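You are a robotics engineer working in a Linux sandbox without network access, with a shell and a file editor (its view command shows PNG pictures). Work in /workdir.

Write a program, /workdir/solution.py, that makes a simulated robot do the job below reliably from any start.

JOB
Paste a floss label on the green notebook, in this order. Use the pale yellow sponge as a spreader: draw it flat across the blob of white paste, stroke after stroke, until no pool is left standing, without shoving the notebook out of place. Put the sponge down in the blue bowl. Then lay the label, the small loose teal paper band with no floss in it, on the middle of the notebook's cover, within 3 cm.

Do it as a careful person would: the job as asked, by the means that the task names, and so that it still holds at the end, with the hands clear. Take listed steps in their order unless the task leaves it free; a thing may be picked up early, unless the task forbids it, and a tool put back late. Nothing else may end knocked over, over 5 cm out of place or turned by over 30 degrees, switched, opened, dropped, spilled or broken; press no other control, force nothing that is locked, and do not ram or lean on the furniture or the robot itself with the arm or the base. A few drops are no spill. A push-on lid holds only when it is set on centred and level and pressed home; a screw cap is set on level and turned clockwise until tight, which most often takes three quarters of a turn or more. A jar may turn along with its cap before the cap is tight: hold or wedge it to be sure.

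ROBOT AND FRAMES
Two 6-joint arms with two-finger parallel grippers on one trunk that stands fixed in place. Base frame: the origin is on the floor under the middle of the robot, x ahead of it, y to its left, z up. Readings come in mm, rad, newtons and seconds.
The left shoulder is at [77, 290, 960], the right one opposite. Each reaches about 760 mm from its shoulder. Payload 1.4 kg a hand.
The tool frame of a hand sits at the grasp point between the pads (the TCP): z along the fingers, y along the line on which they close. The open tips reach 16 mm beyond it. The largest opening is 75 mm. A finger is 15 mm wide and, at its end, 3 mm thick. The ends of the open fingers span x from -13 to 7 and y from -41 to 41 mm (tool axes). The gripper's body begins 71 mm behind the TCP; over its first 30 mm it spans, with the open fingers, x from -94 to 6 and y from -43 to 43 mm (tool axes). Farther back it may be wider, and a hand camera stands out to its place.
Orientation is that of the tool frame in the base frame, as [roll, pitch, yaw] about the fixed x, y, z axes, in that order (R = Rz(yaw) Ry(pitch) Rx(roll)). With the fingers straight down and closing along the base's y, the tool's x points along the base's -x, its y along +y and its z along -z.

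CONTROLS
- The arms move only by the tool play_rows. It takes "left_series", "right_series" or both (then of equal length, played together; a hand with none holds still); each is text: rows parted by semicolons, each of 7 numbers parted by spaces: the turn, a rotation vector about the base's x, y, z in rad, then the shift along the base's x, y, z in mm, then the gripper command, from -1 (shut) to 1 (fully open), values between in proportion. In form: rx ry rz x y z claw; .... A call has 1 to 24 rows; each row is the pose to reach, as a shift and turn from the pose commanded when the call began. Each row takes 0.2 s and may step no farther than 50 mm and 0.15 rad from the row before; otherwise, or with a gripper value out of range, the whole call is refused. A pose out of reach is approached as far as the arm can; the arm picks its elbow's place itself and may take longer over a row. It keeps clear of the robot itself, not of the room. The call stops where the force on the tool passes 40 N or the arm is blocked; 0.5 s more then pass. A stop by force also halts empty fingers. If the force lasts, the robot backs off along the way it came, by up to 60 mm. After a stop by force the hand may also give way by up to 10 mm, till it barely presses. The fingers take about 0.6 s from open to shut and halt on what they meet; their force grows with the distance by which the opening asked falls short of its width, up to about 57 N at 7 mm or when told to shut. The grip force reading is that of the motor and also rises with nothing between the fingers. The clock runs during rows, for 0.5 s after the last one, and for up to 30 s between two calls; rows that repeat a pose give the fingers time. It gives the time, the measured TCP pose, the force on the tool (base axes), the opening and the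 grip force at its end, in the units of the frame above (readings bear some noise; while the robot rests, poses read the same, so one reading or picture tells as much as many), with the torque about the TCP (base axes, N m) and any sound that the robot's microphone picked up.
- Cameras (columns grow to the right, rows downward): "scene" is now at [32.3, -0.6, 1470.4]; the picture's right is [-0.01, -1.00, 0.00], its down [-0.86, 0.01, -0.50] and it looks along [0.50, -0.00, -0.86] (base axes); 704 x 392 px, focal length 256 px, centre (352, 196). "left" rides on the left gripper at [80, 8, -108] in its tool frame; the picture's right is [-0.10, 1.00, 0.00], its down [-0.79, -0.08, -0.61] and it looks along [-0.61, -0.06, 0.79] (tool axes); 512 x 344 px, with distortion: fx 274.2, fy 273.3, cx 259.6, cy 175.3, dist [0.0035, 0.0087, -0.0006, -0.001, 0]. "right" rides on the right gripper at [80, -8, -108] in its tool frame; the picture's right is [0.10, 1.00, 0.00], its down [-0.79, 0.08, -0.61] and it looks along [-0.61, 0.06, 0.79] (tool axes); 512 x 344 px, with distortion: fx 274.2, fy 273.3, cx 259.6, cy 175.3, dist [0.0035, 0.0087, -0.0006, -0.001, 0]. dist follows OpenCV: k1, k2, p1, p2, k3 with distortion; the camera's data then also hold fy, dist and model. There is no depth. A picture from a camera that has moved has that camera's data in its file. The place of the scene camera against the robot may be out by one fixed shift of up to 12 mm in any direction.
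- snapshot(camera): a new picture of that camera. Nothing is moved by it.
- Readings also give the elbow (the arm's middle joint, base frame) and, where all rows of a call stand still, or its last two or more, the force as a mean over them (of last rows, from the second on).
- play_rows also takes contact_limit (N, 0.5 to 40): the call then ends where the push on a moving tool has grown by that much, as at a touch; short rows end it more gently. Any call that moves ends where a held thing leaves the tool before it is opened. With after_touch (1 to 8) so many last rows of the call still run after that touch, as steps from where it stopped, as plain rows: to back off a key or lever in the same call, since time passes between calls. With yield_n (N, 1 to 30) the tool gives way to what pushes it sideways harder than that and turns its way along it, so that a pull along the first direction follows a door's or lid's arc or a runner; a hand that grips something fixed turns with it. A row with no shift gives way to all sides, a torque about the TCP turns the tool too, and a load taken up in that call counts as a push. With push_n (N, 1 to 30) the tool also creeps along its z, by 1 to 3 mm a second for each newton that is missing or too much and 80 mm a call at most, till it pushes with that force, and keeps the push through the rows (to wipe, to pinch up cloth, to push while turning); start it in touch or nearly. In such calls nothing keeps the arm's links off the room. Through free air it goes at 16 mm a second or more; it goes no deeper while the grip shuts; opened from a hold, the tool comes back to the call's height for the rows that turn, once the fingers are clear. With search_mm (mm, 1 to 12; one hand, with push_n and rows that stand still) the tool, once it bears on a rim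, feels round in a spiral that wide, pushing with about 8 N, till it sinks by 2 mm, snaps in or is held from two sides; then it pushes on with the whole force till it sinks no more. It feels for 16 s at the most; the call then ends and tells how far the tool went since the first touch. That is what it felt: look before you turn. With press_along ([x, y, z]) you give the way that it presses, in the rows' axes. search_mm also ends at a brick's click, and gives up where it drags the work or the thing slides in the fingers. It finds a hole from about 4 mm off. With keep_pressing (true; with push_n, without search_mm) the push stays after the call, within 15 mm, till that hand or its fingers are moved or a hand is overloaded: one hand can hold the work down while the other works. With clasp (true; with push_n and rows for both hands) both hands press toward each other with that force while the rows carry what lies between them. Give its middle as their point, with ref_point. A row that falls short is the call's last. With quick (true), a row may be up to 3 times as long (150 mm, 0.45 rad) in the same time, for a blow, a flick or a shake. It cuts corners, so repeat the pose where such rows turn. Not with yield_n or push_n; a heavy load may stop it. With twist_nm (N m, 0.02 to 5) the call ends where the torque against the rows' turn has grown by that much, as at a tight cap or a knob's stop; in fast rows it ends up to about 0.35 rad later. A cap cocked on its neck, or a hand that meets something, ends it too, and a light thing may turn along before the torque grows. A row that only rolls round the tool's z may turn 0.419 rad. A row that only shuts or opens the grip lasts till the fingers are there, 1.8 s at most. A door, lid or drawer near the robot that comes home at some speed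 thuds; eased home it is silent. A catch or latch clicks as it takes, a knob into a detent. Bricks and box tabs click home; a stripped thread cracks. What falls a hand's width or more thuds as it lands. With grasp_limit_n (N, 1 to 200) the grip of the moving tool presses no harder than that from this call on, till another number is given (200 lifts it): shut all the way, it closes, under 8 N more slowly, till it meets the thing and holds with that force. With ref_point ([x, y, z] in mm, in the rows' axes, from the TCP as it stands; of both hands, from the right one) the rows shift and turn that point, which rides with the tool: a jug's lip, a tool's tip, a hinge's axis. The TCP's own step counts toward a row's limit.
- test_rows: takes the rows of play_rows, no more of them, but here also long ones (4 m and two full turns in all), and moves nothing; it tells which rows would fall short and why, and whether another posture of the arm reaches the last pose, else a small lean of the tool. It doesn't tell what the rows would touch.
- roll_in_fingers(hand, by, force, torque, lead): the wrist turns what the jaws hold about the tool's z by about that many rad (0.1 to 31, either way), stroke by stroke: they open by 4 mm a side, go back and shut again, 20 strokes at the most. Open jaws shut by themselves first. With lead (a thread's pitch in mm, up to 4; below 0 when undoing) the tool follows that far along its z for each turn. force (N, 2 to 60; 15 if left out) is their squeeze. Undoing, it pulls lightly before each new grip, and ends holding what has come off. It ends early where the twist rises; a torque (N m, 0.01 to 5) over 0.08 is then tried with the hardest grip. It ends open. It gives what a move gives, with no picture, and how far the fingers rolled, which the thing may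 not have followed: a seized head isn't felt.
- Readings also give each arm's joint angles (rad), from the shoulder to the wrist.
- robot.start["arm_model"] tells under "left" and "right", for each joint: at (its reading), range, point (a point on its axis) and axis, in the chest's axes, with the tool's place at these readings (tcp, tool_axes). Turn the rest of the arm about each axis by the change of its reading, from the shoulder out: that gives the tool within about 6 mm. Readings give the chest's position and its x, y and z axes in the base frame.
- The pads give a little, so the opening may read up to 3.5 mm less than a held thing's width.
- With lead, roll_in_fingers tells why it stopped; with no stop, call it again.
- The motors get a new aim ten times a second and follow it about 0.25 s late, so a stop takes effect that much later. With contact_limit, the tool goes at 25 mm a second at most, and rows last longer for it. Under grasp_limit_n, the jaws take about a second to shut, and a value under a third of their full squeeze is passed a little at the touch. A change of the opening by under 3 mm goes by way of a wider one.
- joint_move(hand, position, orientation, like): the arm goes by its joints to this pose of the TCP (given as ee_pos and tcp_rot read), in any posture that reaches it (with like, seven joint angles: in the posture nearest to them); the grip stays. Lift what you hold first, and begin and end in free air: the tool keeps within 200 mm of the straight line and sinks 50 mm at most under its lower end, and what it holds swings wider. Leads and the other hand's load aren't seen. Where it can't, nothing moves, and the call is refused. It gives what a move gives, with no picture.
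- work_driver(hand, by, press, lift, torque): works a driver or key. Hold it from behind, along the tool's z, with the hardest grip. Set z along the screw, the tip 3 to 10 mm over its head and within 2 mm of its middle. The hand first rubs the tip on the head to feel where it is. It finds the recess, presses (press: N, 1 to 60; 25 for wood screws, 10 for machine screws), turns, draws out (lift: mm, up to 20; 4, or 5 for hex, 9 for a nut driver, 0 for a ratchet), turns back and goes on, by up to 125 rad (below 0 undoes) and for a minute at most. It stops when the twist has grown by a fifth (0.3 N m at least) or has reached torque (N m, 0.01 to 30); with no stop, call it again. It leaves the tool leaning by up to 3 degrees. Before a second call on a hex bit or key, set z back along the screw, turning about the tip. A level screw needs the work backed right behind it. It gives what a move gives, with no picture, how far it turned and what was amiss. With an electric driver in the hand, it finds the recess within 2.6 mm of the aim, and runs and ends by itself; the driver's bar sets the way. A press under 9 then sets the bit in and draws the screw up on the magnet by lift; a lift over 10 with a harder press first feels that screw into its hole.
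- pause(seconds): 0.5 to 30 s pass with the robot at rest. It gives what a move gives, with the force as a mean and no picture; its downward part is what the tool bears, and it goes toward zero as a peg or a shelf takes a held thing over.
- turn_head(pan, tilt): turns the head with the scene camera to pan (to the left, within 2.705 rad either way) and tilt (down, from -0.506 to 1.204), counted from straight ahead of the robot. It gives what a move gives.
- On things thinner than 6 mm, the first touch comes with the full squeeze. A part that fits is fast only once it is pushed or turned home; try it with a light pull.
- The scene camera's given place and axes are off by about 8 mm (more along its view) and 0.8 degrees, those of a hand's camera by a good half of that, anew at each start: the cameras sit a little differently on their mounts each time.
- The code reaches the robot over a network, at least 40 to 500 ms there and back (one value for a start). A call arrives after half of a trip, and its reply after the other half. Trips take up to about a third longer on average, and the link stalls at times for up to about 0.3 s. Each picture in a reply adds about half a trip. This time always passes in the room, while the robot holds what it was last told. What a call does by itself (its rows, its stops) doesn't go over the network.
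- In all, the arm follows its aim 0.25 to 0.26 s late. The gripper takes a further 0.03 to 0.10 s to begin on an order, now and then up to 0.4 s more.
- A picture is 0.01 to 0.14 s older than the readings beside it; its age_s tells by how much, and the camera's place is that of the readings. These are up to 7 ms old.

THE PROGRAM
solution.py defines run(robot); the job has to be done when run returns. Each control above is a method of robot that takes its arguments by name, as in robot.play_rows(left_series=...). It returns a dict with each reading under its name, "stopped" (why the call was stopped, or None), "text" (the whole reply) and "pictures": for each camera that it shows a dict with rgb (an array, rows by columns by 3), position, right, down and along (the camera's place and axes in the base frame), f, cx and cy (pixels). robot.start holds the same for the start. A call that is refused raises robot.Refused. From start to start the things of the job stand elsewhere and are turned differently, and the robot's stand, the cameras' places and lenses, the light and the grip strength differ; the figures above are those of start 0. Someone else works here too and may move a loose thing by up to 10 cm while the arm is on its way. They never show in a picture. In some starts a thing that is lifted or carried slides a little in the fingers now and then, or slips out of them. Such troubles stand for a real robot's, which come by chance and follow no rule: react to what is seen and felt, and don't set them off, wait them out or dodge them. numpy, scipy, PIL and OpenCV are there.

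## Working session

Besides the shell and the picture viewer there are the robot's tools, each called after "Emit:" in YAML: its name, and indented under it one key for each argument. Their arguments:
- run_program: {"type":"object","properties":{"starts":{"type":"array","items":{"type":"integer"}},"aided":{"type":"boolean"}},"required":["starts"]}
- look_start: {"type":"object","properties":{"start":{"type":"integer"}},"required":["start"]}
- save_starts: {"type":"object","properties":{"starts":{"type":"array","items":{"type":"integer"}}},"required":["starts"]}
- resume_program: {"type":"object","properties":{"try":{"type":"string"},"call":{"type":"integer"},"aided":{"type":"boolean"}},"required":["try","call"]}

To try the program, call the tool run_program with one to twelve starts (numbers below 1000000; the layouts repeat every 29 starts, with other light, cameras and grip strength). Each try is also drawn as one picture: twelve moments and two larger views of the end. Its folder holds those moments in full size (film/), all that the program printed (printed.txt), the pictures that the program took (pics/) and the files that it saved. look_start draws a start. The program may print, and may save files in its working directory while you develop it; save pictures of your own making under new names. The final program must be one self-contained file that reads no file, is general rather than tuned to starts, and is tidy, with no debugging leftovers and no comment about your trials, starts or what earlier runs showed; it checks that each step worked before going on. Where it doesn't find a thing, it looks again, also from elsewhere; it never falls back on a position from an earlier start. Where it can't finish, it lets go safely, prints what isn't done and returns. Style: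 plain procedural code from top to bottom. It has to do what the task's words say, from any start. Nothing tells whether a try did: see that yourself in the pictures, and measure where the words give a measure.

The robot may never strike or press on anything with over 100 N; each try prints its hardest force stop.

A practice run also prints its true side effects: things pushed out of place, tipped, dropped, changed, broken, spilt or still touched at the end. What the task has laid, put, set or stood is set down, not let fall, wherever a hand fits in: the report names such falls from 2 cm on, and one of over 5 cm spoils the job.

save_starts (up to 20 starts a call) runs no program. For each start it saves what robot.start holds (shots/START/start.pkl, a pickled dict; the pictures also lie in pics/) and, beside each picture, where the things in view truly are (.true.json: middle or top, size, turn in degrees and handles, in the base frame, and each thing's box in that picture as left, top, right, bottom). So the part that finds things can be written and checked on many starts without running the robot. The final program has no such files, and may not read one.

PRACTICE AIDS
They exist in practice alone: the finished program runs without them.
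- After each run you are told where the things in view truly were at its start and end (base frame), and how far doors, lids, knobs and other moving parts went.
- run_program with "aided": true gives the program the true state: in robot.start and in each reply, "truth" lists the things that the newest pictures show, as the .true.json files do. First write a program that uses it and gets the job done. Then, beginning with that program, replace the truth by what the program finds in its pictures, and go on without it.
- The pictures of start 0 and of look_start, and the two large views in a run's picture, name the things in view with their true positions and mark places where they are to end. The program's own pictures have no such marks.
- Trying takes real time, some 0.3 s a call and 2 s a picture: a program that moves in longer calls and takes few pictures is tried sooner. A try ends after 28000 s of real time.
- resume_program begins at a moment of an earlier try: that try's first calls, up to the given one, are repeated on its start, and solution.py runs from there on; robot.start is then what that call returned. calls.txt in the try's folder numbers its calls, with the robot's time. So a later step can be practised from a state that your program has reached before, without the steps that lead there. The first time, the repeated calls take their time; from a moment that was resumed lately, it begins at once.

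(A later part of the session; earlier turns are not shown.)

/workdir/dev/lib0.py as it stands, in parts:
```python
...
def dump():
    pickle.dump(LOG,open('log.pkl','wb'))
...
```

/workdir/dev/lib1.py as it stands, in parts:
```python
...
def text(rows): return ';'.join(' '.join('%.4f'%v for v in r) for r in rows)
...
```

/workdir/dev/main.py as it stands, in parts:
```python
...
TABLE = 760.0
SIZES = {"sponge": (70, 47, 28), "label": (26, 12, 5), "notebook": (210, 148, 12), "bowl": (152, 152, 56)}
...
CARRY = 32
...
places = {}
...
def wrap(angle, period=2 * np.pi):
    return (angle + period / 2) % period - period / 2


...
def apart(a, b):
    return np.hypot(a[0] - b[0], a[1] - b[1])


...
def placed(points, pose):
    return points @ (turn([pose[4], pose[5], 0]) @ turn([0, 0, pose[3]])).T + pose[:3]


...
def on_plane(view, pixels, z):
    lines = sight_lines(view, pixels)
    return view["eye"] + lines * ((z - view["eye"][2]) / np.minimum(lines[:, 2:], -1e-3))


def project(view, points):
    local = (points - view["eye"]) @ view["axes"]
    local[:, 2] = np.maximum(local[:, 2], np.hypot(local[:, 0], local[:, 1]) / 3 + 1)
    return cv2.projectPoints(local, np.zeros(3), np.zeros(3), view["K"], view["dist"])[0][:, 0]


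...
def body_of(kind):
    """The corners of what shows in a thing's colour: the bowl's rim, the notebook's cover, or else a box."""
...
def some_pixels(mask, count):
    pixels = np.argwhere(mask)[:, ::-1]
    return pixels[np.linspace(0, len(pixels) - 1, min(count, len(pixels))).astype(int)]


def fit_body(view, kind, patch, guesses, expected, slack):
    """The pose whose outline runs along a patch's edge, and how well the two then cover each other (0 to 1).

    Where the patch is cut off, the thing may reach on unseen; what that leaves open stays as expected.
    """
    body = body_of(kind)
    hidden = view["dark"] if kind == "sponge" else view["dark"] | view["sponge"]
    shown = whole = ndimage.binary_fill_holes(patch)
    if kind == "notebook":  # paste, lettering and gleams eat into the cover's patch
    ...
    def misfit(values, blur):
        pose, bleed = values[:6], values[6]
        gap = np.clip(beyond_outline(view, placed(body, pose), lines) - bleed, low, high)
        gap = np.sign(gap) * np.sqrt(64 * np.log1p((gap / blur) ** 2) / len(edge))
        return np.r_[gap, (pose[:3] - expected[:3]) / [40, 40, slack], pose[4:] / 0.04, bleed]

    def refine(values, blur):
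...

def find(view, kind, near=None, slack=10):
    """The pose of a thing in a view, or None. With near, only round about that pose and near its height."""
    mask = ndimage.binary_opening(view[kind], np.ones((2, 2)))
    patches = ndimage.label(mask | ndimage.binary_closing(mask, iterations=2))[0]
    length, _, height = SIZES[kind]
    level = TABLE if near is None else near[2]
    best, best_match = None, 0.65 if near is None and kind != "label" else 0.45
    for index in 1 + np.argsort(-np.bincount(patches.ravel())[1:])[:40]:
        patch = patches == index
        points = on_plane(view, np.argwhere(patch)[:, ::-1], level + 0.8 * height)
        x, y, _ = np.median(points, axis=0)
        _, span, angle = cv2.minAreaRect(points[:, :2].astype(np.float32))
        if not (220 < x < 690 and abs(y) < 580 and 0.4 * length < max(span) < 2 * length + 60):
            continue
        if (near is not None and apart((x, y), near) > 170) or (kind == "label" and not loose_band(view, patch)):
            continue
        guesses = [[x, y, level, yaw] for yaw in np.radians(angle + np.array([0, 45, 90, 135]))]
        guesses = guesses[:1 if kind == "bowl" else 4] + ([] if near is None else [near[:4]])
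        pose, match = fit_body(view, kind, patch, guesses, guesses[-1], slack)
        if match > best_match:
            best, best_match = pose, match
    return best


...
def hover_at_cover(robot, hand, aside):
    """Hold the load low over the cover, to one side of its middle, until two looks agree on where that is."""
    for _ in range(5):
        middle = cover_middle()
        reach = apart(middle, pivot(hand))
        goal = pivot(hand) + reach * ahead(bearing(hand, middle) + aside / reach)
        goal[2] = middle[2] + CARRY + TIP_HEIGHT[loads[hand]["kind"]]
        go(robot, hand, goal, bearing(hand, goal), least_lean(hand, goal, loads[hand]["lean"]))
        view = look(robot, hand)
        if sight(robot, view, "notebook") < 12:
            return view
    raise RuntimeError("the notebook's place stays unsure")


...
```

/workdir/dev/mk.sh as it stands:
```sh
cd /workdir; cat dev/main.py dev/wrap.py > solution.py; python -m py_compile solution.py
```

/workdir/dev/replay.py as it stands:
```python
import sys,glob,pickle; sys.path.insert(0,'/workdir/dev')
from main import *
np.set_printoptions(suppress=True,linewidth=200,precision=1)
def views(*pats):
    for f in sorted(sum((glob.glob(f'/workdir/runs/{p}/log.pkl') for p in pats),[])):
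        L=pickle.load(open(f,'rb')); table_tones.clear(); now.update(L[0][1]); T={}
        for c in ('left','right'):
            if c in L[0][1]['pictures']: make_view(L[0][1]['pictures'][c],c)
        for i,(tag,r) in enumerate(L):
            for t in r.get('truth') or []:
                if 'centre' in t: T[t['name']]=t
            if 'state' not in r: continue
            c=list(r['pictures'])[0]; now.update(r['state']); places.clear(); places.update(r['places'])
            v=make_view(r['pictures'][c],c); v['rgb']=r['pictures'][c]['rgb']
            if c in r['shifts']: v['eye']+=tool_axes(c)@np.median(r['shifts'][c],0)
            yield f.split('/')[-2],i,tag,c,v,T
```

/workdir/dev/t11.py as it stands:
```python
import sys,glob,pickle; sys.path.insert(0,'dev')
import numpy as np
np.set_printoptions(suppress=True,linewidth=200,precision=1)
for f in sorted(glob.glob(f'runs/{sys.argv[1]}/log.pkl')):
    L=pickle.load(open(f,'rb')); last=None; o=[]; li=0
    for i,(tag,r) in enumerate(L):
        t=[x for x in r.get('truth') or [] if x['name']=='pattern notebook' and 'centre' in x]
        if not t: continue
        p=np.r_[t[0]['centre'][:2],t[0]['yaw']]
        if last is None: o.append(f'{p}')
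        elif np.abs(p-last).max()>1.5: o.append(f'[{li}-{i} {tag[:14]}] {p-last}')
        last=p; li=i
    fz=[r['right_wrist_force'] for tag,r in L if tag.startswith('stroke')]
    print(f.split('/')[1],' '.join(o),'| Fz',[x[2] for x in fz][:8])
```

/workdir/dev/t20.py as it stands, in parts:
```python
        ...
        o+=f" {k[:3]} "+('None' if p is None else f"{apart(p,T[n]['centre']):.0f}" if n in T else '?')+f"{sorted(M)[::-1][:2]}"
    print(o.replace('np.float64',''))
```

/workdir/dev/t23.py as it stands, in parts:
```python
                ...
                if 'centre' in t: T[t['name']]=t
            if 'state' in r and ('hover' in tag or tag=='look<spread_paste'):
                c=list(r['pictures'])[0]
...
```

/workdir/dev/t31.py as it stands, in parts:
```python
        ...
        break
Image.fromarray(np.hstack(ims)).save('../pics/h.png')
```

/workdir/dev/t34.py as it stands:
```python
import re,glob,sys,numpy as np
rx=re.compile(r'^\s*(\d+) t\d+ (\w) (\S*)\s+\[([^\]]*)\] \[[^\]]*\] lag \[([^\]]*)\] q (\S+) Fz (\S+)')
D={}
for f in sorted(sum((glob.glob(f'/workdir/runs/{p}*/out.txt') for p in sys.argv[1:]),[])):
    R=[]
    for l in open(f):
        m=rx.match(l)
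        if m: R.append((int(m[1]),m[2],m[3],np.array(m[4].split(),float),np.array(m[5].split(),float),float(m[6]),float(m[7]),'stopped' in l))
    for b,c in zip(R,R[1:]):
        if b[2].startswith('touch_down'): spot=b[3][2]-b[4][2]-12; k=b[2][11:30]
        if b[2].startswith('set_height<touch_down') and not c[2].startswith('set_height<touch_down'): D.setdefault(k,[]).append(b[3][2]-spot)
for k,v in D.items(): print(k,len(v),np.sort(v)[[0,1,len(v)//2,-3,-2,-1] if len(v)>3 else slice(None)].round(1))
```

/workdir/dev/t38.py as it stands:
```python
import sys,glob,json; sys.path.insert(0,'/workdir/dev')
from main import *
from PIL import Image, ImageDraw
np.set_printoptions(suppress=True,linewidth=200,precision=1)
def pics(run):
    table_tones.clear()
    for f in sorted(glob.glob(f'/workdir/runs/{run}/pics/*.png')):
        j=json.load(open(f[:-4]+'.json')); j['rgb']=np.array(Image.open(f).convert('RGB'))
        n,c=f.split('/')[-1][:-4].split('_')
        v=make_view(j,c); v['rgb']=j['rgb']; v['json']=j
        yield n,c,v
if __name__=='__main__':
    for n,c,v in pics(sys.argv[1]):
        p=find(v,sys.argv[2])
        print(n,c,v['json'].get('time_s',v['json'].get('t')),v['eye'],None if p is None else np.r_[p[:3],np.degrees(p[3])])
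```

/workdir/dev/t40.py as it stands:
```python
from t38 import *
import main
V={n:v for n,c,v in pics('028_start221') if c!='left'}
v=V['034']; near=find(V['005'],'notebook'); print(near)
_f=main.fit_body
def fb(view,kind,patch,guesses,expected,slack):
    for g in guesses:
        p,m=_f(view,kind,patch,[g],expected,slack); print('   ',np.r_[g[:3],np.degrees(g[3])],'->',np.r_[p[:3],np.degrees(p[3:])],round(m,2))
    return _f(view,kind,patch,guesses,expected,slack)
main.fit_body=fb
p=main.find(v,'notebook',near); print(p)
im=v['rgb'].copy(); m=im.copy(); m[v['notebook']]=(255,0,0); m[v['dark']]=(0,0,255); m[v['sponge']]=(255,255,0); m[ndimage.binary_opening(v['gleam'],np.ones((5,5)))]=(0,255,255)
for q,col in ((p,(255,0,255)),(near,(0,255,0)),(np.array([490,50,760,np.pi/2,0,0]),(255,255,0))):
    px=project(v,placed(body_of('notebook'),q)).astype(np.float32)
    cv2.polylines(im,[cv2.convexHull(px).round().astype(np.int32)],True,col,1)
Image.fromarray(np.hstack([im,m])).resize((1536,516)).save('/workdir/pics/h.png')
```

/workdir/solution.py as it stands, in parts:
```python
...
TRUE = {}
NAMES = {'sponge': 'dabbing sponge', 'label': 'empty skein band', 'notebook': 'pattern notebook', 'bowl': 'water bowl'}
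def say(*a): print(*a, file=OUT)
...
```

View /workdir/pics/h.png

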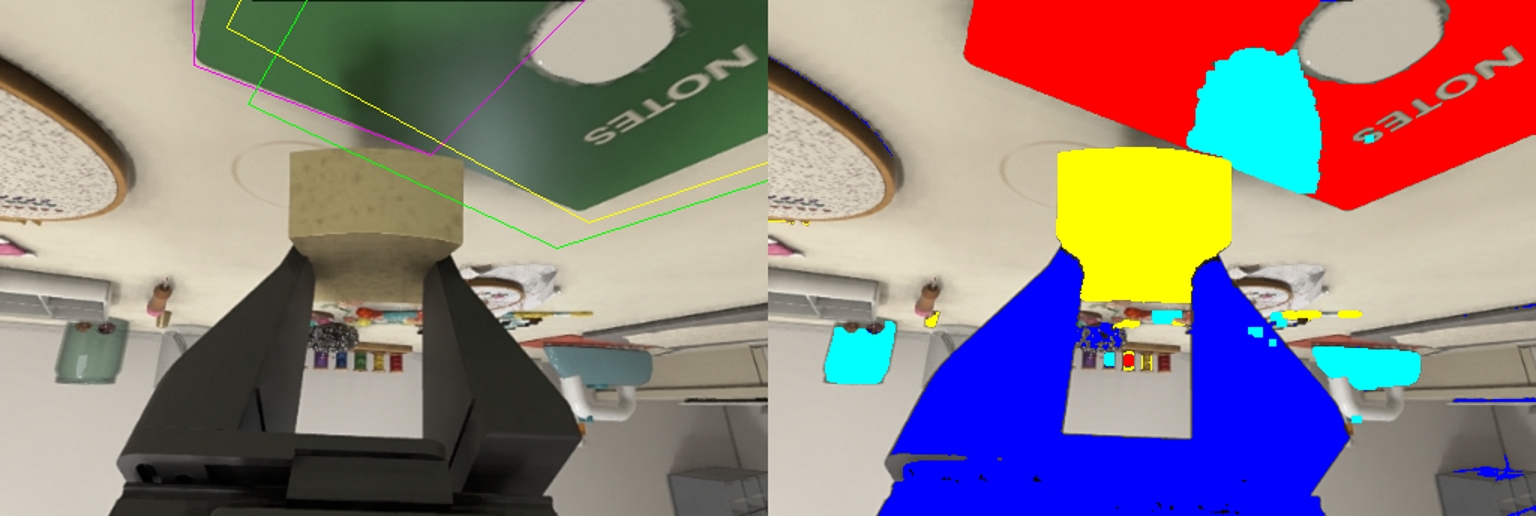

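```bash
cd /workdir; cat > dev/t41.py <<'E'
import re,glob,sys,numpy as np
np.set_printoptions(suppress=True,linewidth=200,precision=1)
D={}
for f in sorted(sum((glob.glob(f'/workdir/runs/{p}*/out.txt') for p in sys.argv[1:]),[])):
    cam=None
    for l in open(f):
        m=re.search(r"snapshot \{'camera': '(\w+)'\} (\S+)",l)
        if m: cam=('head' if m[1]=='scene' else 'hand'); call=l.split()[0]
        m=re.match(r'\s+find (\w+) \[([^\]]*)\] m (\[[^\]]*\])',l)
        if m:
            p=np.array(m[2].split(),float); D.setdefault((m[1],cam),[]).append((p[2],np.hypot(p[4],p[5]),max(eval(m[3])),f.split('/')[-2],call))
for k,v in sorted(D.items()):
    v.sort(); print(k,len(v),'z lo',[(a[0],a[3][:3]+a[3][9:],a[4]) for a in v[:4]],'hi',[(a[0],a[3][:3]+a[3][9:],a[4]) for a in v[-3:]],'pct',np.percentile([a[0] for a in v],[2,50,98]))
    print('     tilt',np.percentile([a[1] for a in v],[50,95,99,100]),'match',np.percentile([a[2]*100 for a in v],[0,1,5,50]))
E
python dev/t41.py 019 020 022 023 024 025 026 029 | sed 's/np.float64//g'; python dev/t34.py 019 020 022 023 025 026 029
```

```text
('bowl', 'hand') 104 z lo [((748.7), '01914', '54'), ((751.4), '026204', '50'), ((751.6), '0231', '57'), ((751.6), '02214', '61')] hi [((768.5), '02015', '53'), ((770.4), '02023', '53'), ((771.8), '01912', '50')] pct [751.6 758.2 768.4]
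     tilt [1.3 3.  3.6 4.8] match [84.  89.1 97.  98. ]
('bowl', 'head') 140 z lo [((756.6), '0231', '75'), ((757.3), '026208', '67'), ((757.5), '026204', '67'), ((757.6), '0230', '105')] hi [((764.3), '02226', '4'), ((764.3), '02025', '3'), ((764.5), '02226', '6')] pct [757.6 760.2 764.2]
     tilt [0.4 1.3 1.8 1.8] match [67. 67. 68. 98.]
('label', 'hand') 237 z lo [((748.4), '0238', '80'), ((749.0), '026209', '74'), ((749.1), '02013', '70'), ((749.3), '02413', '8')] hi [((781.1), '01916', '100'), ((782.5), '02226', '143'), ((784.2), '01916', '102')] pct [749.8 758.3 778.9]
     tilt [0.4 1.4 2.2 2.8] match [63. 87. 89. 93.]
('label', 'head') 136 z lo [((756.7), '0238', '76'), ((759.4), '026206', '104'), ((759.5), '026200', '71'), ((759.5), '02413', '47')] hi [((774.9), '026202', '110'), ((776.2), '02025', '143'), ((777.7), '0238', '143')] pct [759.5 759.9 774.9]
     tilt [0.1 0.2 0.3 0.3] match [58.  60.  69.8 87. ]
('notebook', 'hand') 301 z lo [((706.6), '029221', '27'), ((740.4), '029221', '29'), ((741.0), '01923', '38'), ((746.1), '01914', '29')] hi [((775.0), '0252', '32'), ((776.6), '0252', '52'), ((777.5), '02226', '100')] pct [746.8 761.1 773. ]
     tilt [1.6 3.7 5.  6.9] match [57. 61. 85. 96.]
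('notebook', 'head') 270 z lo [((756.7), '02421', '4'), ((756.8), '01912', '69'), ((756.9), '01912', '67'), ((757.0), '01912', '4')] hi [((765.7), '0238', '108'), ((765.7), '0238', '73'), ((766.7), '0238', '4')] pct [757.2 760.9 765.2]
     tilt [0.9 1.4 1.6 1.6] match [95. 96. 96. 98.]
('sponge', 'hand') 287 z lo [((750.8), '01914', '16'), ((750.9), '01914', '7'), ((751.7), '02214', '11'), ((752.7), '01914', '5')] hi [((845.0), '02023', '55'), ((845.8), '02227', '63'), ((848.3), '0230', '96')] pct [753.6 767.  841. ]
     tilt [1.9 4.7 7.6 9.5] match [85. 86. 92. 97.]
('sponge', 'head') 99 z lo [((754.9), '02027', '4'), ((757.6), '026204', '4'), ((758.6), '01922', '72'), ((758.8), '01914', '70')] hi [((761.8), '01922', '4'), ((762.0), '0235', '4'), ((762.4), '02025', '3')] pct [758.6 760.  761.8]
     tilt [0.1 0.7 0.9 1.4] match [57.  86.4 92.  96. ]
straddle 121 [-9.6 -8.8 -0.1  7.9  8.3  8.5]
spread_paste 44 [-14.3  -9.7  -0.7   6.    7.3  11.2]
set_down 97 [-10.3 -10.1  -4.1   7.1  11.3  31.8]
```

```bash
cd /workdir; python - <<'E'
p='dev/main.py'
s=open(p).read()
def rep(a,b):
    global s
    assert s.count(a)==1,(s.count(a),a)
    s=s.replace(a,b)
rep('''def find(view, kind, near=None, slack=10):
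    """The pose of a thing in a view, or None. With near, only round about that pose and near its height."""
    mask = ndimage.binary_opening(view[kind], np.ones((2, 2)))
    patches = ndimage.label(mask | ndimage.binary_closing(mask, iterations=2))[0]
    length, _, height = SIZES[kind]
''','''def patches_of(view, kind):
    """The patches in a thing's colour. Gleams, paste and fingers cut the cover's in pieces, which are joined again."""
    mask = ndimage.binary_opening(view[kind], np.ones((2, 2)))
    numbers = ndimage.label(mask | ndimage.binary_closing(mask, iterations=2))[0]
    pieces = [numbers == number for number in 1 + np.argsort(-np.bincount(numbers.ravel())[1:])[:40]]
    if kind != "notebook":
        return pieces
    patches = []
    for piece in pieces:
        middle = np.median(on_plane(view, some_pixels(piece, 200), TABLE + SIZES[kind][2]), axis=0)
        for patch, place in patches:
            if apart(middle, place) < 170:
                patch |= piece & (piece.sum() > patch.sum() / 25)
                break
        else:
            patches.append((piece, middle))
    return [patch for patch, _ in patches]


def find(view, kind, near=None, slack=10):
    """The pose of a thing in a view, or None. With near, only round about that pose and near its height."""
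    length, _, height = SIZES[kind]
''')
rep('''    for index in 1 + np.argsort(-np.bincount(patches.ravel())[1:])[:40]:
        patch = patches == index
''','''    for patch in patches_of(view, kind):
''')
rep('''        if match > best_match:
''','''        if match > best_match and pose[2] > TABLE - 25:
''')
rep('''        goal[2] = middle[2] + CARRY''','''        goal[2] = max(middle[2], TABLE + 5) + CARRY''')
open(p,'w').write(s)
E
cd dev; python t40.py; cat > t42.py <<'E'
# synthetic gleams on the hand's views of the notebook: old against new fit
from replay import *
import main, main_v6, time
from multiprocessing import Pool
def work(pat):
    rng=np.random.default_rng(abs(hash(pat))%1000); res=[]
    for run,i,tag,c,v,T in views(pat):
        if c=='scene' or not ('hover' in tag or tag.startswith('look<spread')): continue
        near=places['notebook'].copy(); ref=main.find(v,'notebook',near); old=main_v6.find(v,'notebook',near)
        def err(p): return np.nan if p is None else np.hypot(apart(p,ref),100*wrap(p[3]-ref[3],np.pi))
        if ref is None: res.append((run,i,-1,np.nan,np.nan)); continue
        res.append((run,i,0,err(old),0))
        for k in (1,2):
            w=dict(v); px=np.argwhere(v['notebook']); y,x=px[rng.integers(len(px))]
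            e=cv2.ellipse(np.zeros(v['notebook'].shape,np.uint8),(int(x),int(y)),(int(rng.uniform(30,60)),int(rng.uniform(50,110))),rng.uniform(-30,30),0,360,1,-1)>0
            w['gleam']=v['gleam']|(e&v['notebook']); w['notebook']=v['notebook']&~e
            res.append((run,i,k,err(main_v6.find(w,'notebook',near)),err(main.find(w,'notebook',near))))
    return res
if __name__=='__main__':
    pats=[f.split('/')[-2] for p in sys.argv[1:] for f in glob.glob(f'/workdir/runs/{p}/log.pkl')]
    R=sum(Pool(4).map(work,pats),[]); pickle.dump(R,open('/tmp/r42.pkl','wb'))
    print('unfound',[r[:2] for r in R if r[2]==-1]); print('plain changed',[(r[0],r[1],round(r[3])) for r in R if r[2]==0 and not r[3]<3])
    G=np.array([r[3:] for r in R if r[2]>0]); print(len(G))
    for n,g in zip(('old','new'),G.T): print(n,'none',np.isnan(g).sum(),'>10',(g>10).sum(),'>20',(g>20).sum(),'>40',(g>40).sum())
    print([(r[0],r[1],r[2],np.round(r[4]).item()) for r in R if r[2]>0 and not r[4]<20])
E
nproc; time OMP_NUM_THREADS=1 OPENBLAS_NUM_THREADS=1 python t42.py '019*' '020*' '026*' '029*' '025*' | cut -c1-1500
```

```text
[519.9  66.7 760.7   1.6   0.   -0. ]
    [526.4  16.4 760.7   7.5] -> [437.5  -1.4 788.6   7.3   0.1   0.1] 0.84
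    [526.4  16.4 760.7  52.5] -> [503.9  36.1 755.8  96.7  -0.6   0.5] 0.84
    [526.4  16.4 760.7  97.5] -> [503.9  36.1 755.8  96.7  -0.6   0.5] 0.84
    [526.4  16.4 760.7 142.5] -> [543.2  59.1 744.5 140.4  -0.5   1. ] 0.75
    [519.9  66.7 760.7  89.6] -> [503.9  36.1 755.8  96.7  -0.6   0.5] 0.84
[503.9  36.1 755.8   1.7  -0.    0. ]
2
unfound [('019_start23', 38)]
plain changed [('019_start14', 27, 154), ('029_start221', 27, 156)]
388
old none 0 >10 48 >20 36 >40 30
new none 1 >10 16 >20 9 >40 4
[('019_start23', 81, 1, 98.0), ('019_start23', 107, 1, 39.0), ('019_start23', 157, 2, 21.0), ('019_start23', 199, 1, 162.0), ('019_start23', 250, 2, 160.0), ('019_start23', 252, 1, 38.0), ('019_start23', 252, 2, 39.0), ('020_start23', 30, 1, 99.0), ('026_start206', 38, 1, 30.0), ('029_start221', 29, 1, nan)]
real	6m31.251s
user	12m9.017s
sys	0m3.676s
```

```bash
cd /workdir; cp dev/final_v1.py solution.py; diff dev/main_v6.py dev/main.py; cd dev; cat > t43.py <<'E'
from replay import *
import main, main_v6
from PIL import Image
ims=[]
for a in sys.argv[1:]:
    r,n=a.split(':')
    for run,i,tag,c,v,T in views(r):
        if i!=int(n): continue
        im=v['rgb'].copy(); m=im.copy(); m[v['notebook']]=(255,0,0); m[v['dark']]=(0,0,255); m[v['sponge']]=(255,255,0)
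        m[ndimage.binary_opening(v['gleam'],np.ones((5,5)))]=(0,255,255)
        t=T.get('pattern notebook',{})
        print(a,tag[:24],'near',np.r_[places['notebook'][:3],np.degrees(places['notebook'][3])],'true',t.get('centre'),t.get('yaw'))
        for mod,col in ((main_v6,(0,0,255)),(main,(255,0,255))):
            p=mod.find(v,'notebook',places['notebook'])
            print('    ',mod.__name__,None if p is None else np.r_[p[:3],np.degrees(p[3:])])
            if p is not None:
                px=project(v,placed(body_of('notebook'),p)).astype(np.float32)
                cv2.polylines(im,[cv2.convexHull(px).round().astype(np.int32)],True,col,1)
        ims.append(np.hstack([im,m])[:250]); break
Image.fromarray(np.vstack(ims)).save('../pics/h.png')
E
python t43.py 019_start23:38 019_start14:27 029_start221:27 020_start23:30
```

```text
373a374,392
> def patches_of(view, kind):
>     """The patches in a thing's colour. Gleams, paste and fingers cut the cover's in pieces, which are joined again."""
>     mask = ndimage.binary_opening(view[kind], np.ones((2, 2)))
>     numbers = ndimage.label(mask | ndimage.binary_closing(mask, iterations=2))[0]
>     pieces = [numbers == number for number in 1 + np.argsort(-np.bincount(numbers.ravel())[1:])[:40]]
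>     if kind != "notebook":
>         return pieces
>     patches = []
>     for piece in pieces:
>         middle = np.median(on_plane(view, some_pixels(piece, 200), TABLE + SIZES[kind][2]), axis=0)
>         for patch, place in patches:
>             if apart(middle, place) < 170:
>                 patch |= piece & (piece.sum() > patch.sum() / 25)
>                 break
>         else:
>             patches.append((piece, middle))
>     return [patch for patch, _ in patches]
> 
> 
376,377d394
<     mask = ndimage.binary_opening(view[kind], np.ones((2, 2)))
<     patches = ndimage.label(mask | ndimage.binary_closing(mask, iterations=2))[0]
381,382c398
<     for index in 1 + np.argsort(-np.bincount(patches.ravel())[1:])[:40]:
<         patch = patches == index
---
>     for patch in patches_of(view, kind):
393c409
<         if match > best_match:
---
>         if match > best_match and pose[2] > TABLE - 25:
572c588
<         goal[2] = middle[2] + CARRY + TIP_HEIGHT[loads[hand]["kind"]]
---
>         goal[2] = max(middle[2], TABLE + 5) + CARRY + TIP_HEIGHT[loads[hand]["kind"]]
019_start23:38 look<hover_at_cover<spre near [540.5  14.  759.7 113. ] true [481.0, 18.0, 766.0] 102.0
     main_v6 [554.   88.6 734.4 104.   -3.1  -0. ]
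     main None
019_start14:27 look<hover_at_cover<spre near [555.8 -11.2 760.3  90. ] true [540.0, 0.0, 766.0] 0.0
     main_v6 [561.  -48.7 703.7   7.9  -1.1   0.5]
     main [544.2 -13.6 747.9  93.4  -1.5   1.7]
029_start221:27 look<hover_at_cover<spre near [522.1  66.7 760.5  89.6] true [490.0, 50.0, 766.0] 0.0
     main_v6 [531.4   1.8 706.6  11.6   2.6   1.3]
     main [501.4  41.5 752.7  96.6  -0.7   0.5]
020_start23:30 look<hover_at_cover<spre near [463.1  26.5 761.5  12.8] true [481.0, 18.0, 766.0] 102.0
     main_v6 [489.   35.7 764.8  18.2   0.6  -1.2]
     main [489.   35.7 764.8  18.2   0.6  -1.2]
```

View /workdir/pics/h.png

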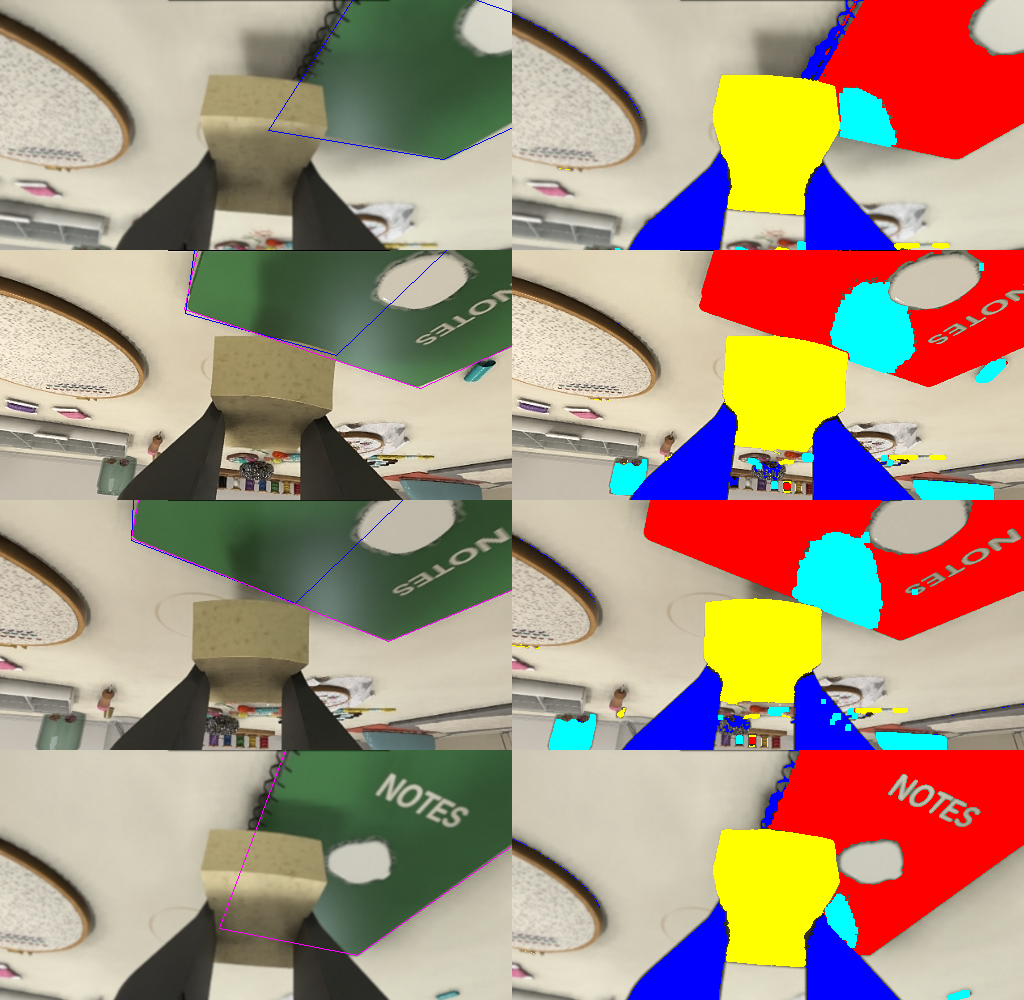

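```bash
cd /workdir; cp dev/main.py dev/main_v7.py; python - <<'E'
p='dev/main.py'
s=open(p).read()
def rep(a,b):
    global s
    assert s.count(a)==1,(s.count(a),a)
    s=s.replace(a,b)
rep('''def fit_body(view, kind, patch, guesses, expected, slack):''','''def fit_body(view, kind, patch, guesses, expected, slacks):''')
rep('''        return np.r_[gap, (pose[:3] - expected[:3]) / [40, 40, slack], pose[4:] / 0.04, bleed]
''','''        stray = np.r_[pose[:3] - expected[:3], wrap(pose[3] - expected[3], np.pi)]
        return np.r_[gap, stray / slacks, pose[4:] / 0.04, bleed]
''')
rep('''        pose, match = fit_body(view, kind, patch, guesses, guesses[-1], slack)
''','''        slacks = [40, 40, slack, np.inf if near is None else 0.5]
        pose, match = fit_body(view, kind, patch, guesses, guesses[-1], slacks)
''')
open(p,'w').write(s)
E
cd dev; sed -i 's/import main, main_v6, time/import main, main_v7 as main_v6, time/; s/abs(hash(pat))%1000/sum(map(ord,pat))/' t42.py; (OMP_NUM_THREADS=1 OPENBLAS_NUM_THREADS=1 timeout 560 python t42.py '019*' '020*' '026*' '029*' | cut -c1-1200); python t43.py 019_start23:38
```

```text
unfound [('019_start23', 38)]
plain changed [('019_start23', 199, 6), ('019_start23', 254, 5)]
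352
old none 1 >10 6 >20 2 >40 1
new none 1 >10 10 >20 4 >40 3
[('019_start23', 30, 1, 30.0), ('019_start23', 199, 1, 149.0), ('019_start23', 250, 1, 160.0), ('019_start23', 250, 2, 156.0), ('029_start221', 29, 2, nan)]
019_start23:38 look<hover_at_cover<spre near [540.5  14.  759.7 113. ] true [481.0, 18.0, 766.0] 102.0
     main_v6 [554.   88.6 734.4 104.   -3.1  -0. ]
     main None
```

```bash
cd /workdir; sed "s/pattern notebook/water bowl/; s/>1.5/>0.9/; s/,'| Fz'.*$/)/; s/{tag\[:14\]}/{tag[:38]}/" dev/t11.py > dev/t44.py; for p in '019*' '02[0-5]*' '029*'; do python dev/t44.py "$p"; done | grep '\] \[' | cut -c1-260
```

```text
019_start14 [ 510. -393.  -49.] [63-64 set_height<set_down<stow_sponge] [0. 0. 1.]
```

```bash
cd /workdir; cp dev/main_v7.py dev/main.py; grep -v '# DEV' dev/main.py > solution.py; cp solution.py dev/final_v2.py; python -m py_compile solution.py; awk 'length>120' solution.py | wc -l; md5sum solution.py
```

```text
0
4c1a1f1e788bf667912fa2803fbfa44c  solution.py
```

Emit:
run_program:
  starts: [230,231,232,233,234,235,236,237,238,246,250,255]

```text
start 230: the program ran to its end; ended at 146 s after 100 calls; force stops 0; side effects: none; picture: runs/030_start230/film.png
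truly, at the start (base frame, mm): dabbing sponge middle [417.0, -230.0, 774.0]; water bowl top [498.0, -404.0, 765.0], turned -125.0 degrees; empty skein band middle [406.0, 377.0, 763.0], turned 123.0 degrees; pattern notebook middle [490.0, 50.0, 766.0], turned 0.0 degrees; water bowl middle [498.0, -404.0, 788.0], turned -125.0 degrees; floss cone middle [665.0, -320.0, 824.0], turned -90.0 degrees; practice hoop middle [690.0, -148.0, 765.0], turned -70.0 degrees; winder chuck middle [665.0, -430.0, 806.0], turned to 0.0 degrees (shut 0.0, open 360.0)
truly, at the end (base frame, mm): dabbing sponge middle [504.0, -402.0, 779.0]; water bowl top [498.0, -404.0, 765.0], turned -125.0 degrees; empty skein band middle [489.0, 50.0, 776.0], turned 130.0 degrees; pattern notebook middle [490.0, 50.0, 766.0], turned 0.0 degrees; water bowl middle [498.0, -404.0, 788.0], turned -125.0 degrees; winder crank middle [634.0, -530.0, 823.0], turned to 0.0 degrees (shut 0.0, open 360.0)
truly, parts that move: winder chuck turns from 0 (shut) to 360 (open) degrees: 0 at the start, 0 to 0 on the way, 0 at the end; winder crank turns from 0 (shut) to 360 (open) degrees: 0 at the start, 0 to 0 on the way, 0 at the end; practice hoop screw turns from -360 (shut) to 0 (open) degrees: 0 at the start, 0 to 0 on the way, 0 at the end
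Done: the label lies 1 mm from the middle of the cover.

start 231: the program ran to its end; ended at 139 s after 110 calls; force stops 0; side effects: none; picture: runs/030_start231/film.png
truly, at the start (base frame, mm): dabbing sponge middle [323.0, -99.0, 774.0]; water bowl top [390.0, -240.0, 765.0], turned -94.0 degrees; empty skein band middle [336.0, 240.0, 763.0], turned -12.0 degrees; pattern notebook middle [437.0, 111.0, 766.0], turned -83.0 degrees; water bowl middle [390.0, -240.0, 788.0], turned -94.0 degrees
truly, at the end (base frame, mm): dabbing sponge middle [394.0, -245.0, 779.0]; water bowl top [390.0, -240.0, 765.0], turned -94.0 degrees; empty skein band middle [441.0, 108.0, 776.0], turned -45.0 degrees; pattern notebook middle [437.0, 111.0, 766.0], turned -83.0 degrees; water bowl middle [390.0, -240.0, 788.0], turned -94.0 degrees; winder crank middle [584.0, -480.0, 823.0], turned to 0.0 degrees (shut 0.0, open 360.0); winder chuck middle [615.0, -380.0, 806.0], turned to 0.0 degrees (shut 0.0, open 360.0)
truly, parts that move: winder crank turns from 0 (shut) to 360 (open) degrees: 0 at the start, 0 to 0 on the way, 0 at the end; winder chuck turns from 0 (shut) to 360 (open) degrees: 0 at the start, 0 to 0 on the way, 0 at the end; hoop thumb screw turns from -360 (shut) to 360 (open) degrees: -0 at the start, -0 to -0 on the way, -0 at the end
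Done: the label lies 8 mm from the middle of the cover.

start 232: the program ran to its end; ended at 169 s after 103 calls; force stops 0; side effects: none; picture: runs/030_start232/film.png
truly, at the start (base frame, mm): dabbing sponge middle [485.0, -141.0, 774.0]; empty skein band middle [451.0, 246.0, 763.0], turned 25.0 degrees; pattern notebook middle [540.0, 50.0, 766.0], turned 0.0 degrees; water bowl middle [563.0, -369.0, 788.0], turned 86.0 degrees
truly, at the end (base frame, mm): dabbing sponge middle [569.0, -370.0, 779.0]; water bowl top [563.0, -369.0, 765.0], turned 86.0 degrees; empty skein band middle [541.0, 48.0, 776.0], turned -44.0 degrees; pattern notebook middle [540.0, 50.0, 766.0], turned 0.0 degrees; water bowl middle [563.0, -369.0, 788.0], turned 86.0 degrees
truly, parts that move: winder chuck turns from 0 (shut) to 360 (open) degrees: 0 at the start, 0 to 0 on the way, 0 at the end; winder crank turns from 0 (shut) to 360 (open) degrees: 0 at the start, 0 to 0 on the way, 0 at the end; hoop thumb screw turns from -360 (shut) to 360 (open) degrees: -0 at the start, -0 to -0 on the way, -0 at the end
Done: the label lies 3 mm from the middle of the cover.

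start 233: the program ran to its end; ended at 143 s after 106 calls; force stops 0; side effects: none; picture: runs/030_start233/film.png
truly, at the start (base frame, mm): dabbing sponge middle [432.0, -203.0, 774.0]; water bowl top [514.0, -400.0, 765.0], turned -155.0 degrees; empty skein band middle [432.0, 453.0, 763.0], turned 115.0 degrees; pattern notebook middle [497.0, 63.0, 766.0], turned -97.0 degrees; water bowl middle [514.0, -400.0, 788.0], turned -155.0 degrees; winder crank middle [634.0, -530.0, 823.0], turned to 0.0 degrees (shut 0.0, open 360.0); winder chuck middle [665.0, -430.0, 806.0], turned to 0.0 degrees (shut 0.0, open 360.0)
truly, at the end (base frame, mm): dabbing sponge middle [520.0, -399.0, 779.0]; water bowl top [514.0, -400.0, 765.0], turned -155.0 degrees; empty skein band middle [490.0, 63.0, 776.0], turned 135.0 degrees; pattern notebook middle [497.0, 63.0, 766.0], turned -97.0 degrees; water bowl middle [514.0, -400.0, 788.0], turned -155.0 degrees; winder crank middle [634.0, -530.0, 823.0], turned to 0.0 degrees (shut 0.0, open 360.0)
truly, parts that move: winder crank turns from 0 (shut) to 360 (open) degrees: 0 at the start, 0 to 0 on the way, 0 at the end; winder chuck turns from 0 (shut) to 360 (open) degrees: 0 at the start, 0 to 0 on the way, 0 at the end
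Done: the label lies 4 mm from the middle of the cover.

start 234: the program ran to its end; ended at 160 s after 106 calls; force stops 0; side effects: none; picture: runs/030_start234/film.png
truly, at the start (base frame, mm): dabbing sponge middle [412.0, -122.0, 774.0]; water bowl top [588.0, -386.0, 765.0], turned -98.0 degrees; empty skein band middle [419.0, 325.0, 763.0], turned 45.0 degrees; pattern notebook middle [540.0, 50.0, 766.0], turned 0.0 degrees; water bowl middle [588.0, -386.0, 788.0], turned -98.0 degrees
truly, at the end (base frame, mm): dabbing sponge middle [595.0, -386.0, 779.0]; water bowl top [588.0, -386.0, 765.0], turned -98.0 degrees; empty skein band middle [542.0, 46.0, 776.0], turned -48.0 degrees; pattern notebook middle [540.0, 50.0, 766.0], turned 0.0 degrees; water bowl middle [588.0, -386.0, 788.0], turned -98.0 degrees
truly, parts that move: winder chuck turns from 0 (shut) to 360 (open) degrees: 0 at the start, 0 to 0 on the way, 0 at the end; practice hoop screw turns from -360 (shut) to 0 (open) degrees: 0 at the start, 0 to 0 on the way, 0 at the end; winder crank turns from 0 (shut) to 360 (open) degrees: 0 at the start, 0 to 0 on the way, 0 at the end
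Done: the label lies 6 mm from the middle of the cover.

start 235: the program ran to its end; ended at 147 s after 105 calls; force stops 0; side effects: none; picture: runs/030_start235/film.png
truly, at the start (base frame, mm): dabbing sponge middle [465.0, -183.0, 774.0]; water bowl top [494.0, -438.0, 765.0], turned -54.0 degrees; empty skein band middle [503.0, 347.0, 763.0], turned 106.0 degrees; pattern notebook middle [481.0, -8.0, 766.0], turned 175.0 degrees; water bowl middle [494.0, -438.0, 788.0], turned -54.0 degrees; floss cone middle [665.0, -370.0, 824.0], turned -90.0 degrees; practice hoop middle [690.0, -198.0, 765.0], turned -70.0 degrees
truly, at the end (base frame, mm): dabbing sponge middle [500.0, -439.0, 779.0]; water bowl top [494.0, -438.0, 765.0], turned -54.0 degrees; empty skein band middle [477.0, -13.0, 776.0], turned 121.0 degrees; pattern notebook middle [481.0, -8.0, 766.0], turned 175.0 degrees; water bowl middle [494.0, -438.0, 788.0], turned -54.0 degrees; winder crank middle [634.0, -580.0, 823.0], turned to 0.0 degrees (shut 0.0, open 360.0)
truly, parts that move: winder crank turns from 0 (shut) to 360 (open) degrees: 0 at the start, 0 to 0 on the way, 0 at the end; winder chuck turns from 0 (shut) to 360 (open) degrees: 0 at the start, 0 to 0 on the way, 0 at the end; practice hoop screw turns from -360 (shut) to 0 (open) degrees: 0 at the start, 0 to 0 on the way, 0 at the end; hoop thumb screw turns from -360 (shut) to 360 (open) degrees: -0 at the start, -0 to -0 on the way, -0 at the end
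Done: the label lies 7 mm from the middle of the cover.

start 236: the program ran to its end; ended at 147 s after 100 calls; force stops 0; side effects: none; picture: runs/030_start236/film.png
truly, at the start (base frame, mm): dabbing sponge middle [394.0, -89.0, 774.0]; water bowl top [400.0, -322.0, 765.0], turned 159.0 degrees; empty skein band middle [531.0, 306.0, 763.0], turned 179.0 degrees; pattern notebook middle [440.0, 100.0, 766.0], turned 0.0 degrees; water bowl middle [400.0, -322.0, 788.0], turned 159.0 degrees; floss cone middle [615.0, -270.0, 824.0], turned -90.0 degrees; practice hoop middle [640.0, -98.0, 765.0], turned -70.0 degrees; winder chuck middle [615.0, -380.0, 806.0], turned to 0.0 degrees (shut 0.0, open 360.0)
truly, at the end (base frame, mm): dabbing sponge middle [404.0, -324.0, 779.0]; water bowl top [400.0, -322.0, 765.0], turned 159.0 degrees; empty skein band middle [440.0, 98.0, 776.0], turned 132.0 degrees; pattern notebook middle [440.0, 100.0, 766.0], turned 0.0 degrees; water bowl middle [400.0, -322.0, 788.0], turned 159.0 degrees; winder crank middle [584.0, -480.0, 823.0], turned to 0.0 degrees (shut 0.0, open 360.0); winder chuck middle [615.0, -380.0, 806.0], turned to 0.0 degrees (shut 0.0, open 360.0)
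truly, parts that move: winder chuck turns from 0 (shut) to 360 (open) degrees: 0 at the start, 0 to 0 on the way, 0 at the end; winder crank turns from 0 (shut) to 360 (open) degrees: 0 at the start, 0 to 0 on the way, 0 at the end; hoop thumb screw turns from -360 (shut) to 360 (open) degrees: -0 at the start, -0 to -0 on the way, -0 at the end
Done: the label lies 2 mm from the middle of the cover.

start 237: the program ran to its end; ended at 150 s after 113 calls; force stops 0; side effects: none; picture: runs/030_start237/film.png
truly, at the start (base frame, mm): dabbing sponge middle [380.0, -185.0, 774.0]; water bowl top [446.0, -373.0, 765.0], turned -50.0 degrees; empty skein band middle [381.0, 227.0, 763.0], turned 103.0 degrees; pattern notebook middle [471.0, 3.0, 766.0], turned 172.0 degrees; water bowl middle [446.0, -373.0, 788.0], turned -50.0 degrees; floss cone middle [665.0, -370.0, 824.0], turned -90.0 degrees; practice hoop middle [690.0, -198.0, 765.0], turned -70.0 degrees
truly, at the end (base frame, mm): dabbing sponge middle [452.0, -374.0, 779.0]; water bowl top [446.0, -373.0, 765.0], turned -50.0 degrees; empty skein band middle [471.0, 1.0, 776.0], turned 125.0 degrees; pattern notebook middle [471.0, 3.0, 766.0], turned 172.0 degrees; water bowl middle [446.0, -373.0, 788.0], turned -50.0 degrees; winder crank middle [634.0, -580.0, 823.0], turned to 0.0 degrees (shut 0.0, open 360.0)
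truly, parts that move: winder crank turns from 0 (shut) to 360 (open) degrees: 0 at the start, 0 to 0 on the way, 0 at the end; winder chuck turns from 0 (shut) to 360 (open) degrees: 0 at the start, 0 to 0 on the way, 0 at the end; practice hoop screw turns from -360 (shut) to 0 (open) degrees: 0 at the start, 0 to 0 on the way, 0 at the end
Done: the label lies 6 mm from the middle of the cover.

start 238: the program ran to its end; ended at 190 s after 140 calls; force stops 0; side effects: none; picture: runs/030_start238/film.png
truly, at the start (base frame, mm): dabbing sponge middle [498.0, -110.0, 774.0]; water bowl top [449.0, -322.0, 765.0], turned -107.0 degrees; empty skein band middle [400.0, 214.0, 763.0], turned 21.0 degrees; pattern notebook middle [540.0, 45.0, 766.0], turned 2.0 degrees; water bowl middle [449.0, -322.0, 788.0], turned -107.0 degrees
truly, at the end (base frame, mm): dabbing sponge middle [456.0, -321.0, 779.0]; water bowl top [449.0, -322.0, 765.0], turned -107.0 degrees; empty skein band middle [550.0, 34.0, 776.0], turned -47.0 degrees; pattern notebook middle [541.0, 37.0, 766.0], turned 3.0 degrees; water bowl middle [449.0, -322.0, 788.0], turned -107.0 degrees
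truly, parts that move: winder chuck turns from 0 (shut) to 360 (open) degrees: 0 at the start, 0 to 0 on the way, 0 at the end; practice hoop screw turns from -360 (shut) to 0 (open) degrees: 0 at the start, 0 to 0 on the way, 0 at the end; winder crank turns from 0 (shut) to 360 (open) degrees: 0 at the start, 0 to 0 on the way, 0 at the end; hoop thumb screw turns from -360 (shut) to 360 (open) degrees: -0 at the start, -0 to -0 on the way, -0 at the end
Trying to lay the label on the cover: the label slipped out of the fingers
Done: the label lies 11 mm from the middle of the cover.

start 246: the program ran to its end; ended at 201 s after 120 calls; force stops 0; side effects: none; picture: runs/030_start246/film.png
truly, at the start (base frame, mm): dabbing sponge middle [520.0, -177.0, 774.0]; empty skein band middle [583.0, 138.0, 763.0], turned -160.0 degrees; pattern notebook middle [540.0, 0.0, 766.0], turned 0.0 degrees; water bowl middle [510.0, -393.0, 788.0], turned -49.0 degrees
truly, at the end (base frame, mm): dabbing sponge middle [504.0, -398.0, 779.0]; water bowl top [508.0, -394.0, 765.0], turned -47.0 degrees; empty skein band middle [466.0, -15.0, 776.0], turned 125.0 degrees; pattern notebook middle [452.0, -11.0, 766.0], turned -2.0 degrees; water bowl middle [508.0, -394.0, 788.0], turned -47.0 degrees
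truly, parts that move: winder chuck turns from 0 (shut) to 360 (open) degrees: 0 at the start, 0 to 0 on the way, 0 at the end; winder crank turns from 0 (shut) to 360 (open) degrees: 0 at the start, 0 to 0 on the way, 0 at the end; hoop thumb screw turns from -360 (shut) to 360 (open) degrees: -0 at the start, -0 to -0 on the way, -0 at the end
Done: the label lies 14 mm from the middle of the cover.

start 250: the program ran to its end; ended at 197 s after 127 calls; force stops 0; side effects: none; picture: runs/030_start250/film.png
truly, at the start (base frame, mm): dabbing sponge middle [366.0, -111.0, 774.0]; water bowl top [500.0, -356.0, 765.0], turned 83.0 degrees; empty skein band middle [440.0, 343.0, 763.0], turned 133.0 degrees; pattern notebook middle [490.0, 50.0, 766.0], turned 0.0 degrees; water bowl middle [500.0, -356.0, 788.0], turned 83.0 degrees
truly, at the end (base frame, mm): dabbing sponge middle [502.0, -362.0, 779.0]; water bowl top [500.0, -356.0, 765.0], turned 83.0 degrees; empty skein band middle [490.0, 48.0, 776.0], turned 127.0 degrees; pattern notebook middle [490.0, 50.0, 766.0], turned 0.0 degrees; water bowl middle [500.0, -356.0, 788.0], turned 83.0 degrees; winder crank middle [634.0, -530.0, 823.0], turned to 0.0 degrees (shut 0.0, open 360.0)
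truly, parts that move: winder crank turns from 0 (shut) to 360 (open) degrees: 0 at the start, 0 to 0 on the way, 0 at the end; winder chuck turns from 0 (shut) to 360 (open) degrees: 0 at the start, 0 to 0 on the way, 0 at the end; practice hoop screw turns from -360 (shut) to 0 (open) degrees: 0 at the start, 0 to 0 on the way, 0 at the end
Trying to lay the label on the cover: the label slipped out of the fingers
Done: the label lies 2 mm from the middle of the cover.

start 255: the program ran to its end; ended at 202 s after 152 calls; force stops 0; side effects: none; picture: runs/030_start255/film.png
truly, at the start (base frame, mm): dabbing sponge middle [437.0, -120.0, 774.0]; water bowl top [389.0, -332.0, 765.0], turned 178.0 degrees; empty skein band middle [576.0, 315.0, 763.0], turned -20.0 degrees; pattern notebook middle [481.0, 18.0, 766.0], turned 102.0 degrees; water bowl middle [389.0, -332.0, 788.0], turned 178.0 degrees
truly, at the end (base frame, mm): dabbing sponge middle [397.0, -333.0, 779.0]; water bowl top [389.0, -332.0, 765.0], turned 178.0 degrees; empty skein band middle [485.0, 25.0, 776.0], turned -13.0 degrees; pattern notebook middle [481.0, 18.0, 766.0], turned 102.0 degrees; water bowl middle [389.0, -332.0, 788.0], turned 178.0 degrees; winder crank middle [634.0, -580.0, 823.0], turned to 0.0 degrees (shut 0.0, open 360.0)
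truly, parts that move: winder crank turns from 0 (shut) to 360 (open) degrees: 0 at the start, 0 to 0 on the way, 0 at the end; winder chuck turns from 0 (shut) to 360 (open) degrees: 0 at the start, 0 to 0 on the way, 0 at the end; practice hoop screw turns from -360 (shut) to 0 (open) degrees: 0 at the start, 0 to 0 on the way, 0 at the end; hoop thumb screw turns from -360 (shut) to 360 (open) degrees: -0 at the start, -0 to -0 on the way, -0 at the end
Trying to lay the label on the cover: the label slipped out of the fingers
Done: the label lies 10 mm from the middle of the cover.
```

```bash
cd /workdir; python dev/t38.py 030_start246 notebook | sed 's/ None \[/ [/' ; echo; python dev/t38.py 030_start238 notebook | grep scene; python - <<'E'
from PIL import Image, ImageDraw
import glob
fs=sorted(f for f in glob.glob('/workdir/runs/030_start246/pics/*.png') if 'scene' not in f)[5:]
W=5; out=Image.new('RGB',(300*W,202*((len(fs)+W-1)//W))); d=ImageDraw.Draw(out)
for k,f in enumerate(fs): out.paste(Image.open(f).convert('RGB').resize((300,202)),(300*(k%W),202*(k//W))); d.text((300*(k%W)+3,202*(k//W)+3),f.split('/')[-1][:-4],fill=(255,0,0))
out.save('/workdir/pics/h.png')
E
```

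```text
000 left [ 178.7   97.2 1128.9] [502.4   7.5 759.1  87.3]
000 right [ 233.  -247.5 1081. ] [503.2 -21.6 759.3  96.9]
000 scene [  34.1   -8.8 1472.7] [539.8  11.1 760.9  89.5]
005 scene [  35.8   -0.1 1473.9] [540.4   9.7 759.7  89.6]
008 right [ 364.3 -270.2  933.5] [524.  -24.7 751.9  89.5]
010 right [ 390.9 -285.2  875.8] [528.8 -31.7 751.9  89.4]
021 right [ 422.4 -270.4  823.1] [553.4 -85.3 762.    6.2]
035 right [ 468.1 -112.9  889.8] [552.2 -13.8 750.3  91.8]
038 right [ 467.4 -130.1  877.2] [551.5 -15.1 749.9  91.5]
050 right [ 453.4 -114.6  838.9] [554.2 -10.4 748.2  91.9]
063 right [ 471.7 -125.8  881.5] [543.6 -15.4 757.7  91.5]
065 right [421.3 -36.5 881.6] [559.3  -9.9 752.1  93.7]
069 right [ 393.  -311.4  918.6] None
072 right [ 378.9 -375.2  918.4] None
091 scene [  35.8   -0.1 1473.9] [540.3   9.7 759.8 269.7]
093 scene [  35.8   -0.1 1473.9] [540.3   9.7 759.8  89.7]
095 left [452.9  17.5 889.9] [527.8  11.2 753.8 265.8]
098 left [468.6  64.9 868. ] None
107 left [486.2  73.8 836. ] None
111 left [460.4  56.2 849.4] None
122 left [475.7  63.9 824.9] None
129 left [434.2  84.2 866.9] [461.4  -0.4 752.2  86.1]
131 left [365.1  81.7 862.5] [460.9  -2.1 751.   86.7]
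147 scene [  35.8   -0.1 1473.9] [450.7  -0.9 760.2  87.7]

000 scene None [  29.8    6.7 1468.4] [554.3  65.2 761.6  92.1]
005 scene None [  35.7    0.2 1473.8] [556.7  63.7 760.6  91.6]
088 scene None [  35.7    0.2 1473.8] [556.9  63.7 760.6  91.6]
090 scene None [  35.7    0.2 1473.8] [557.4  63.7 760.9  91.2]
126 scene None [  35.7    0.2 1473.8] [556.7  63.7 760.4  91.6]
166 scene None [  35.7    0.2 1473.8] [558.2  55.6 760.6  92.8]
```

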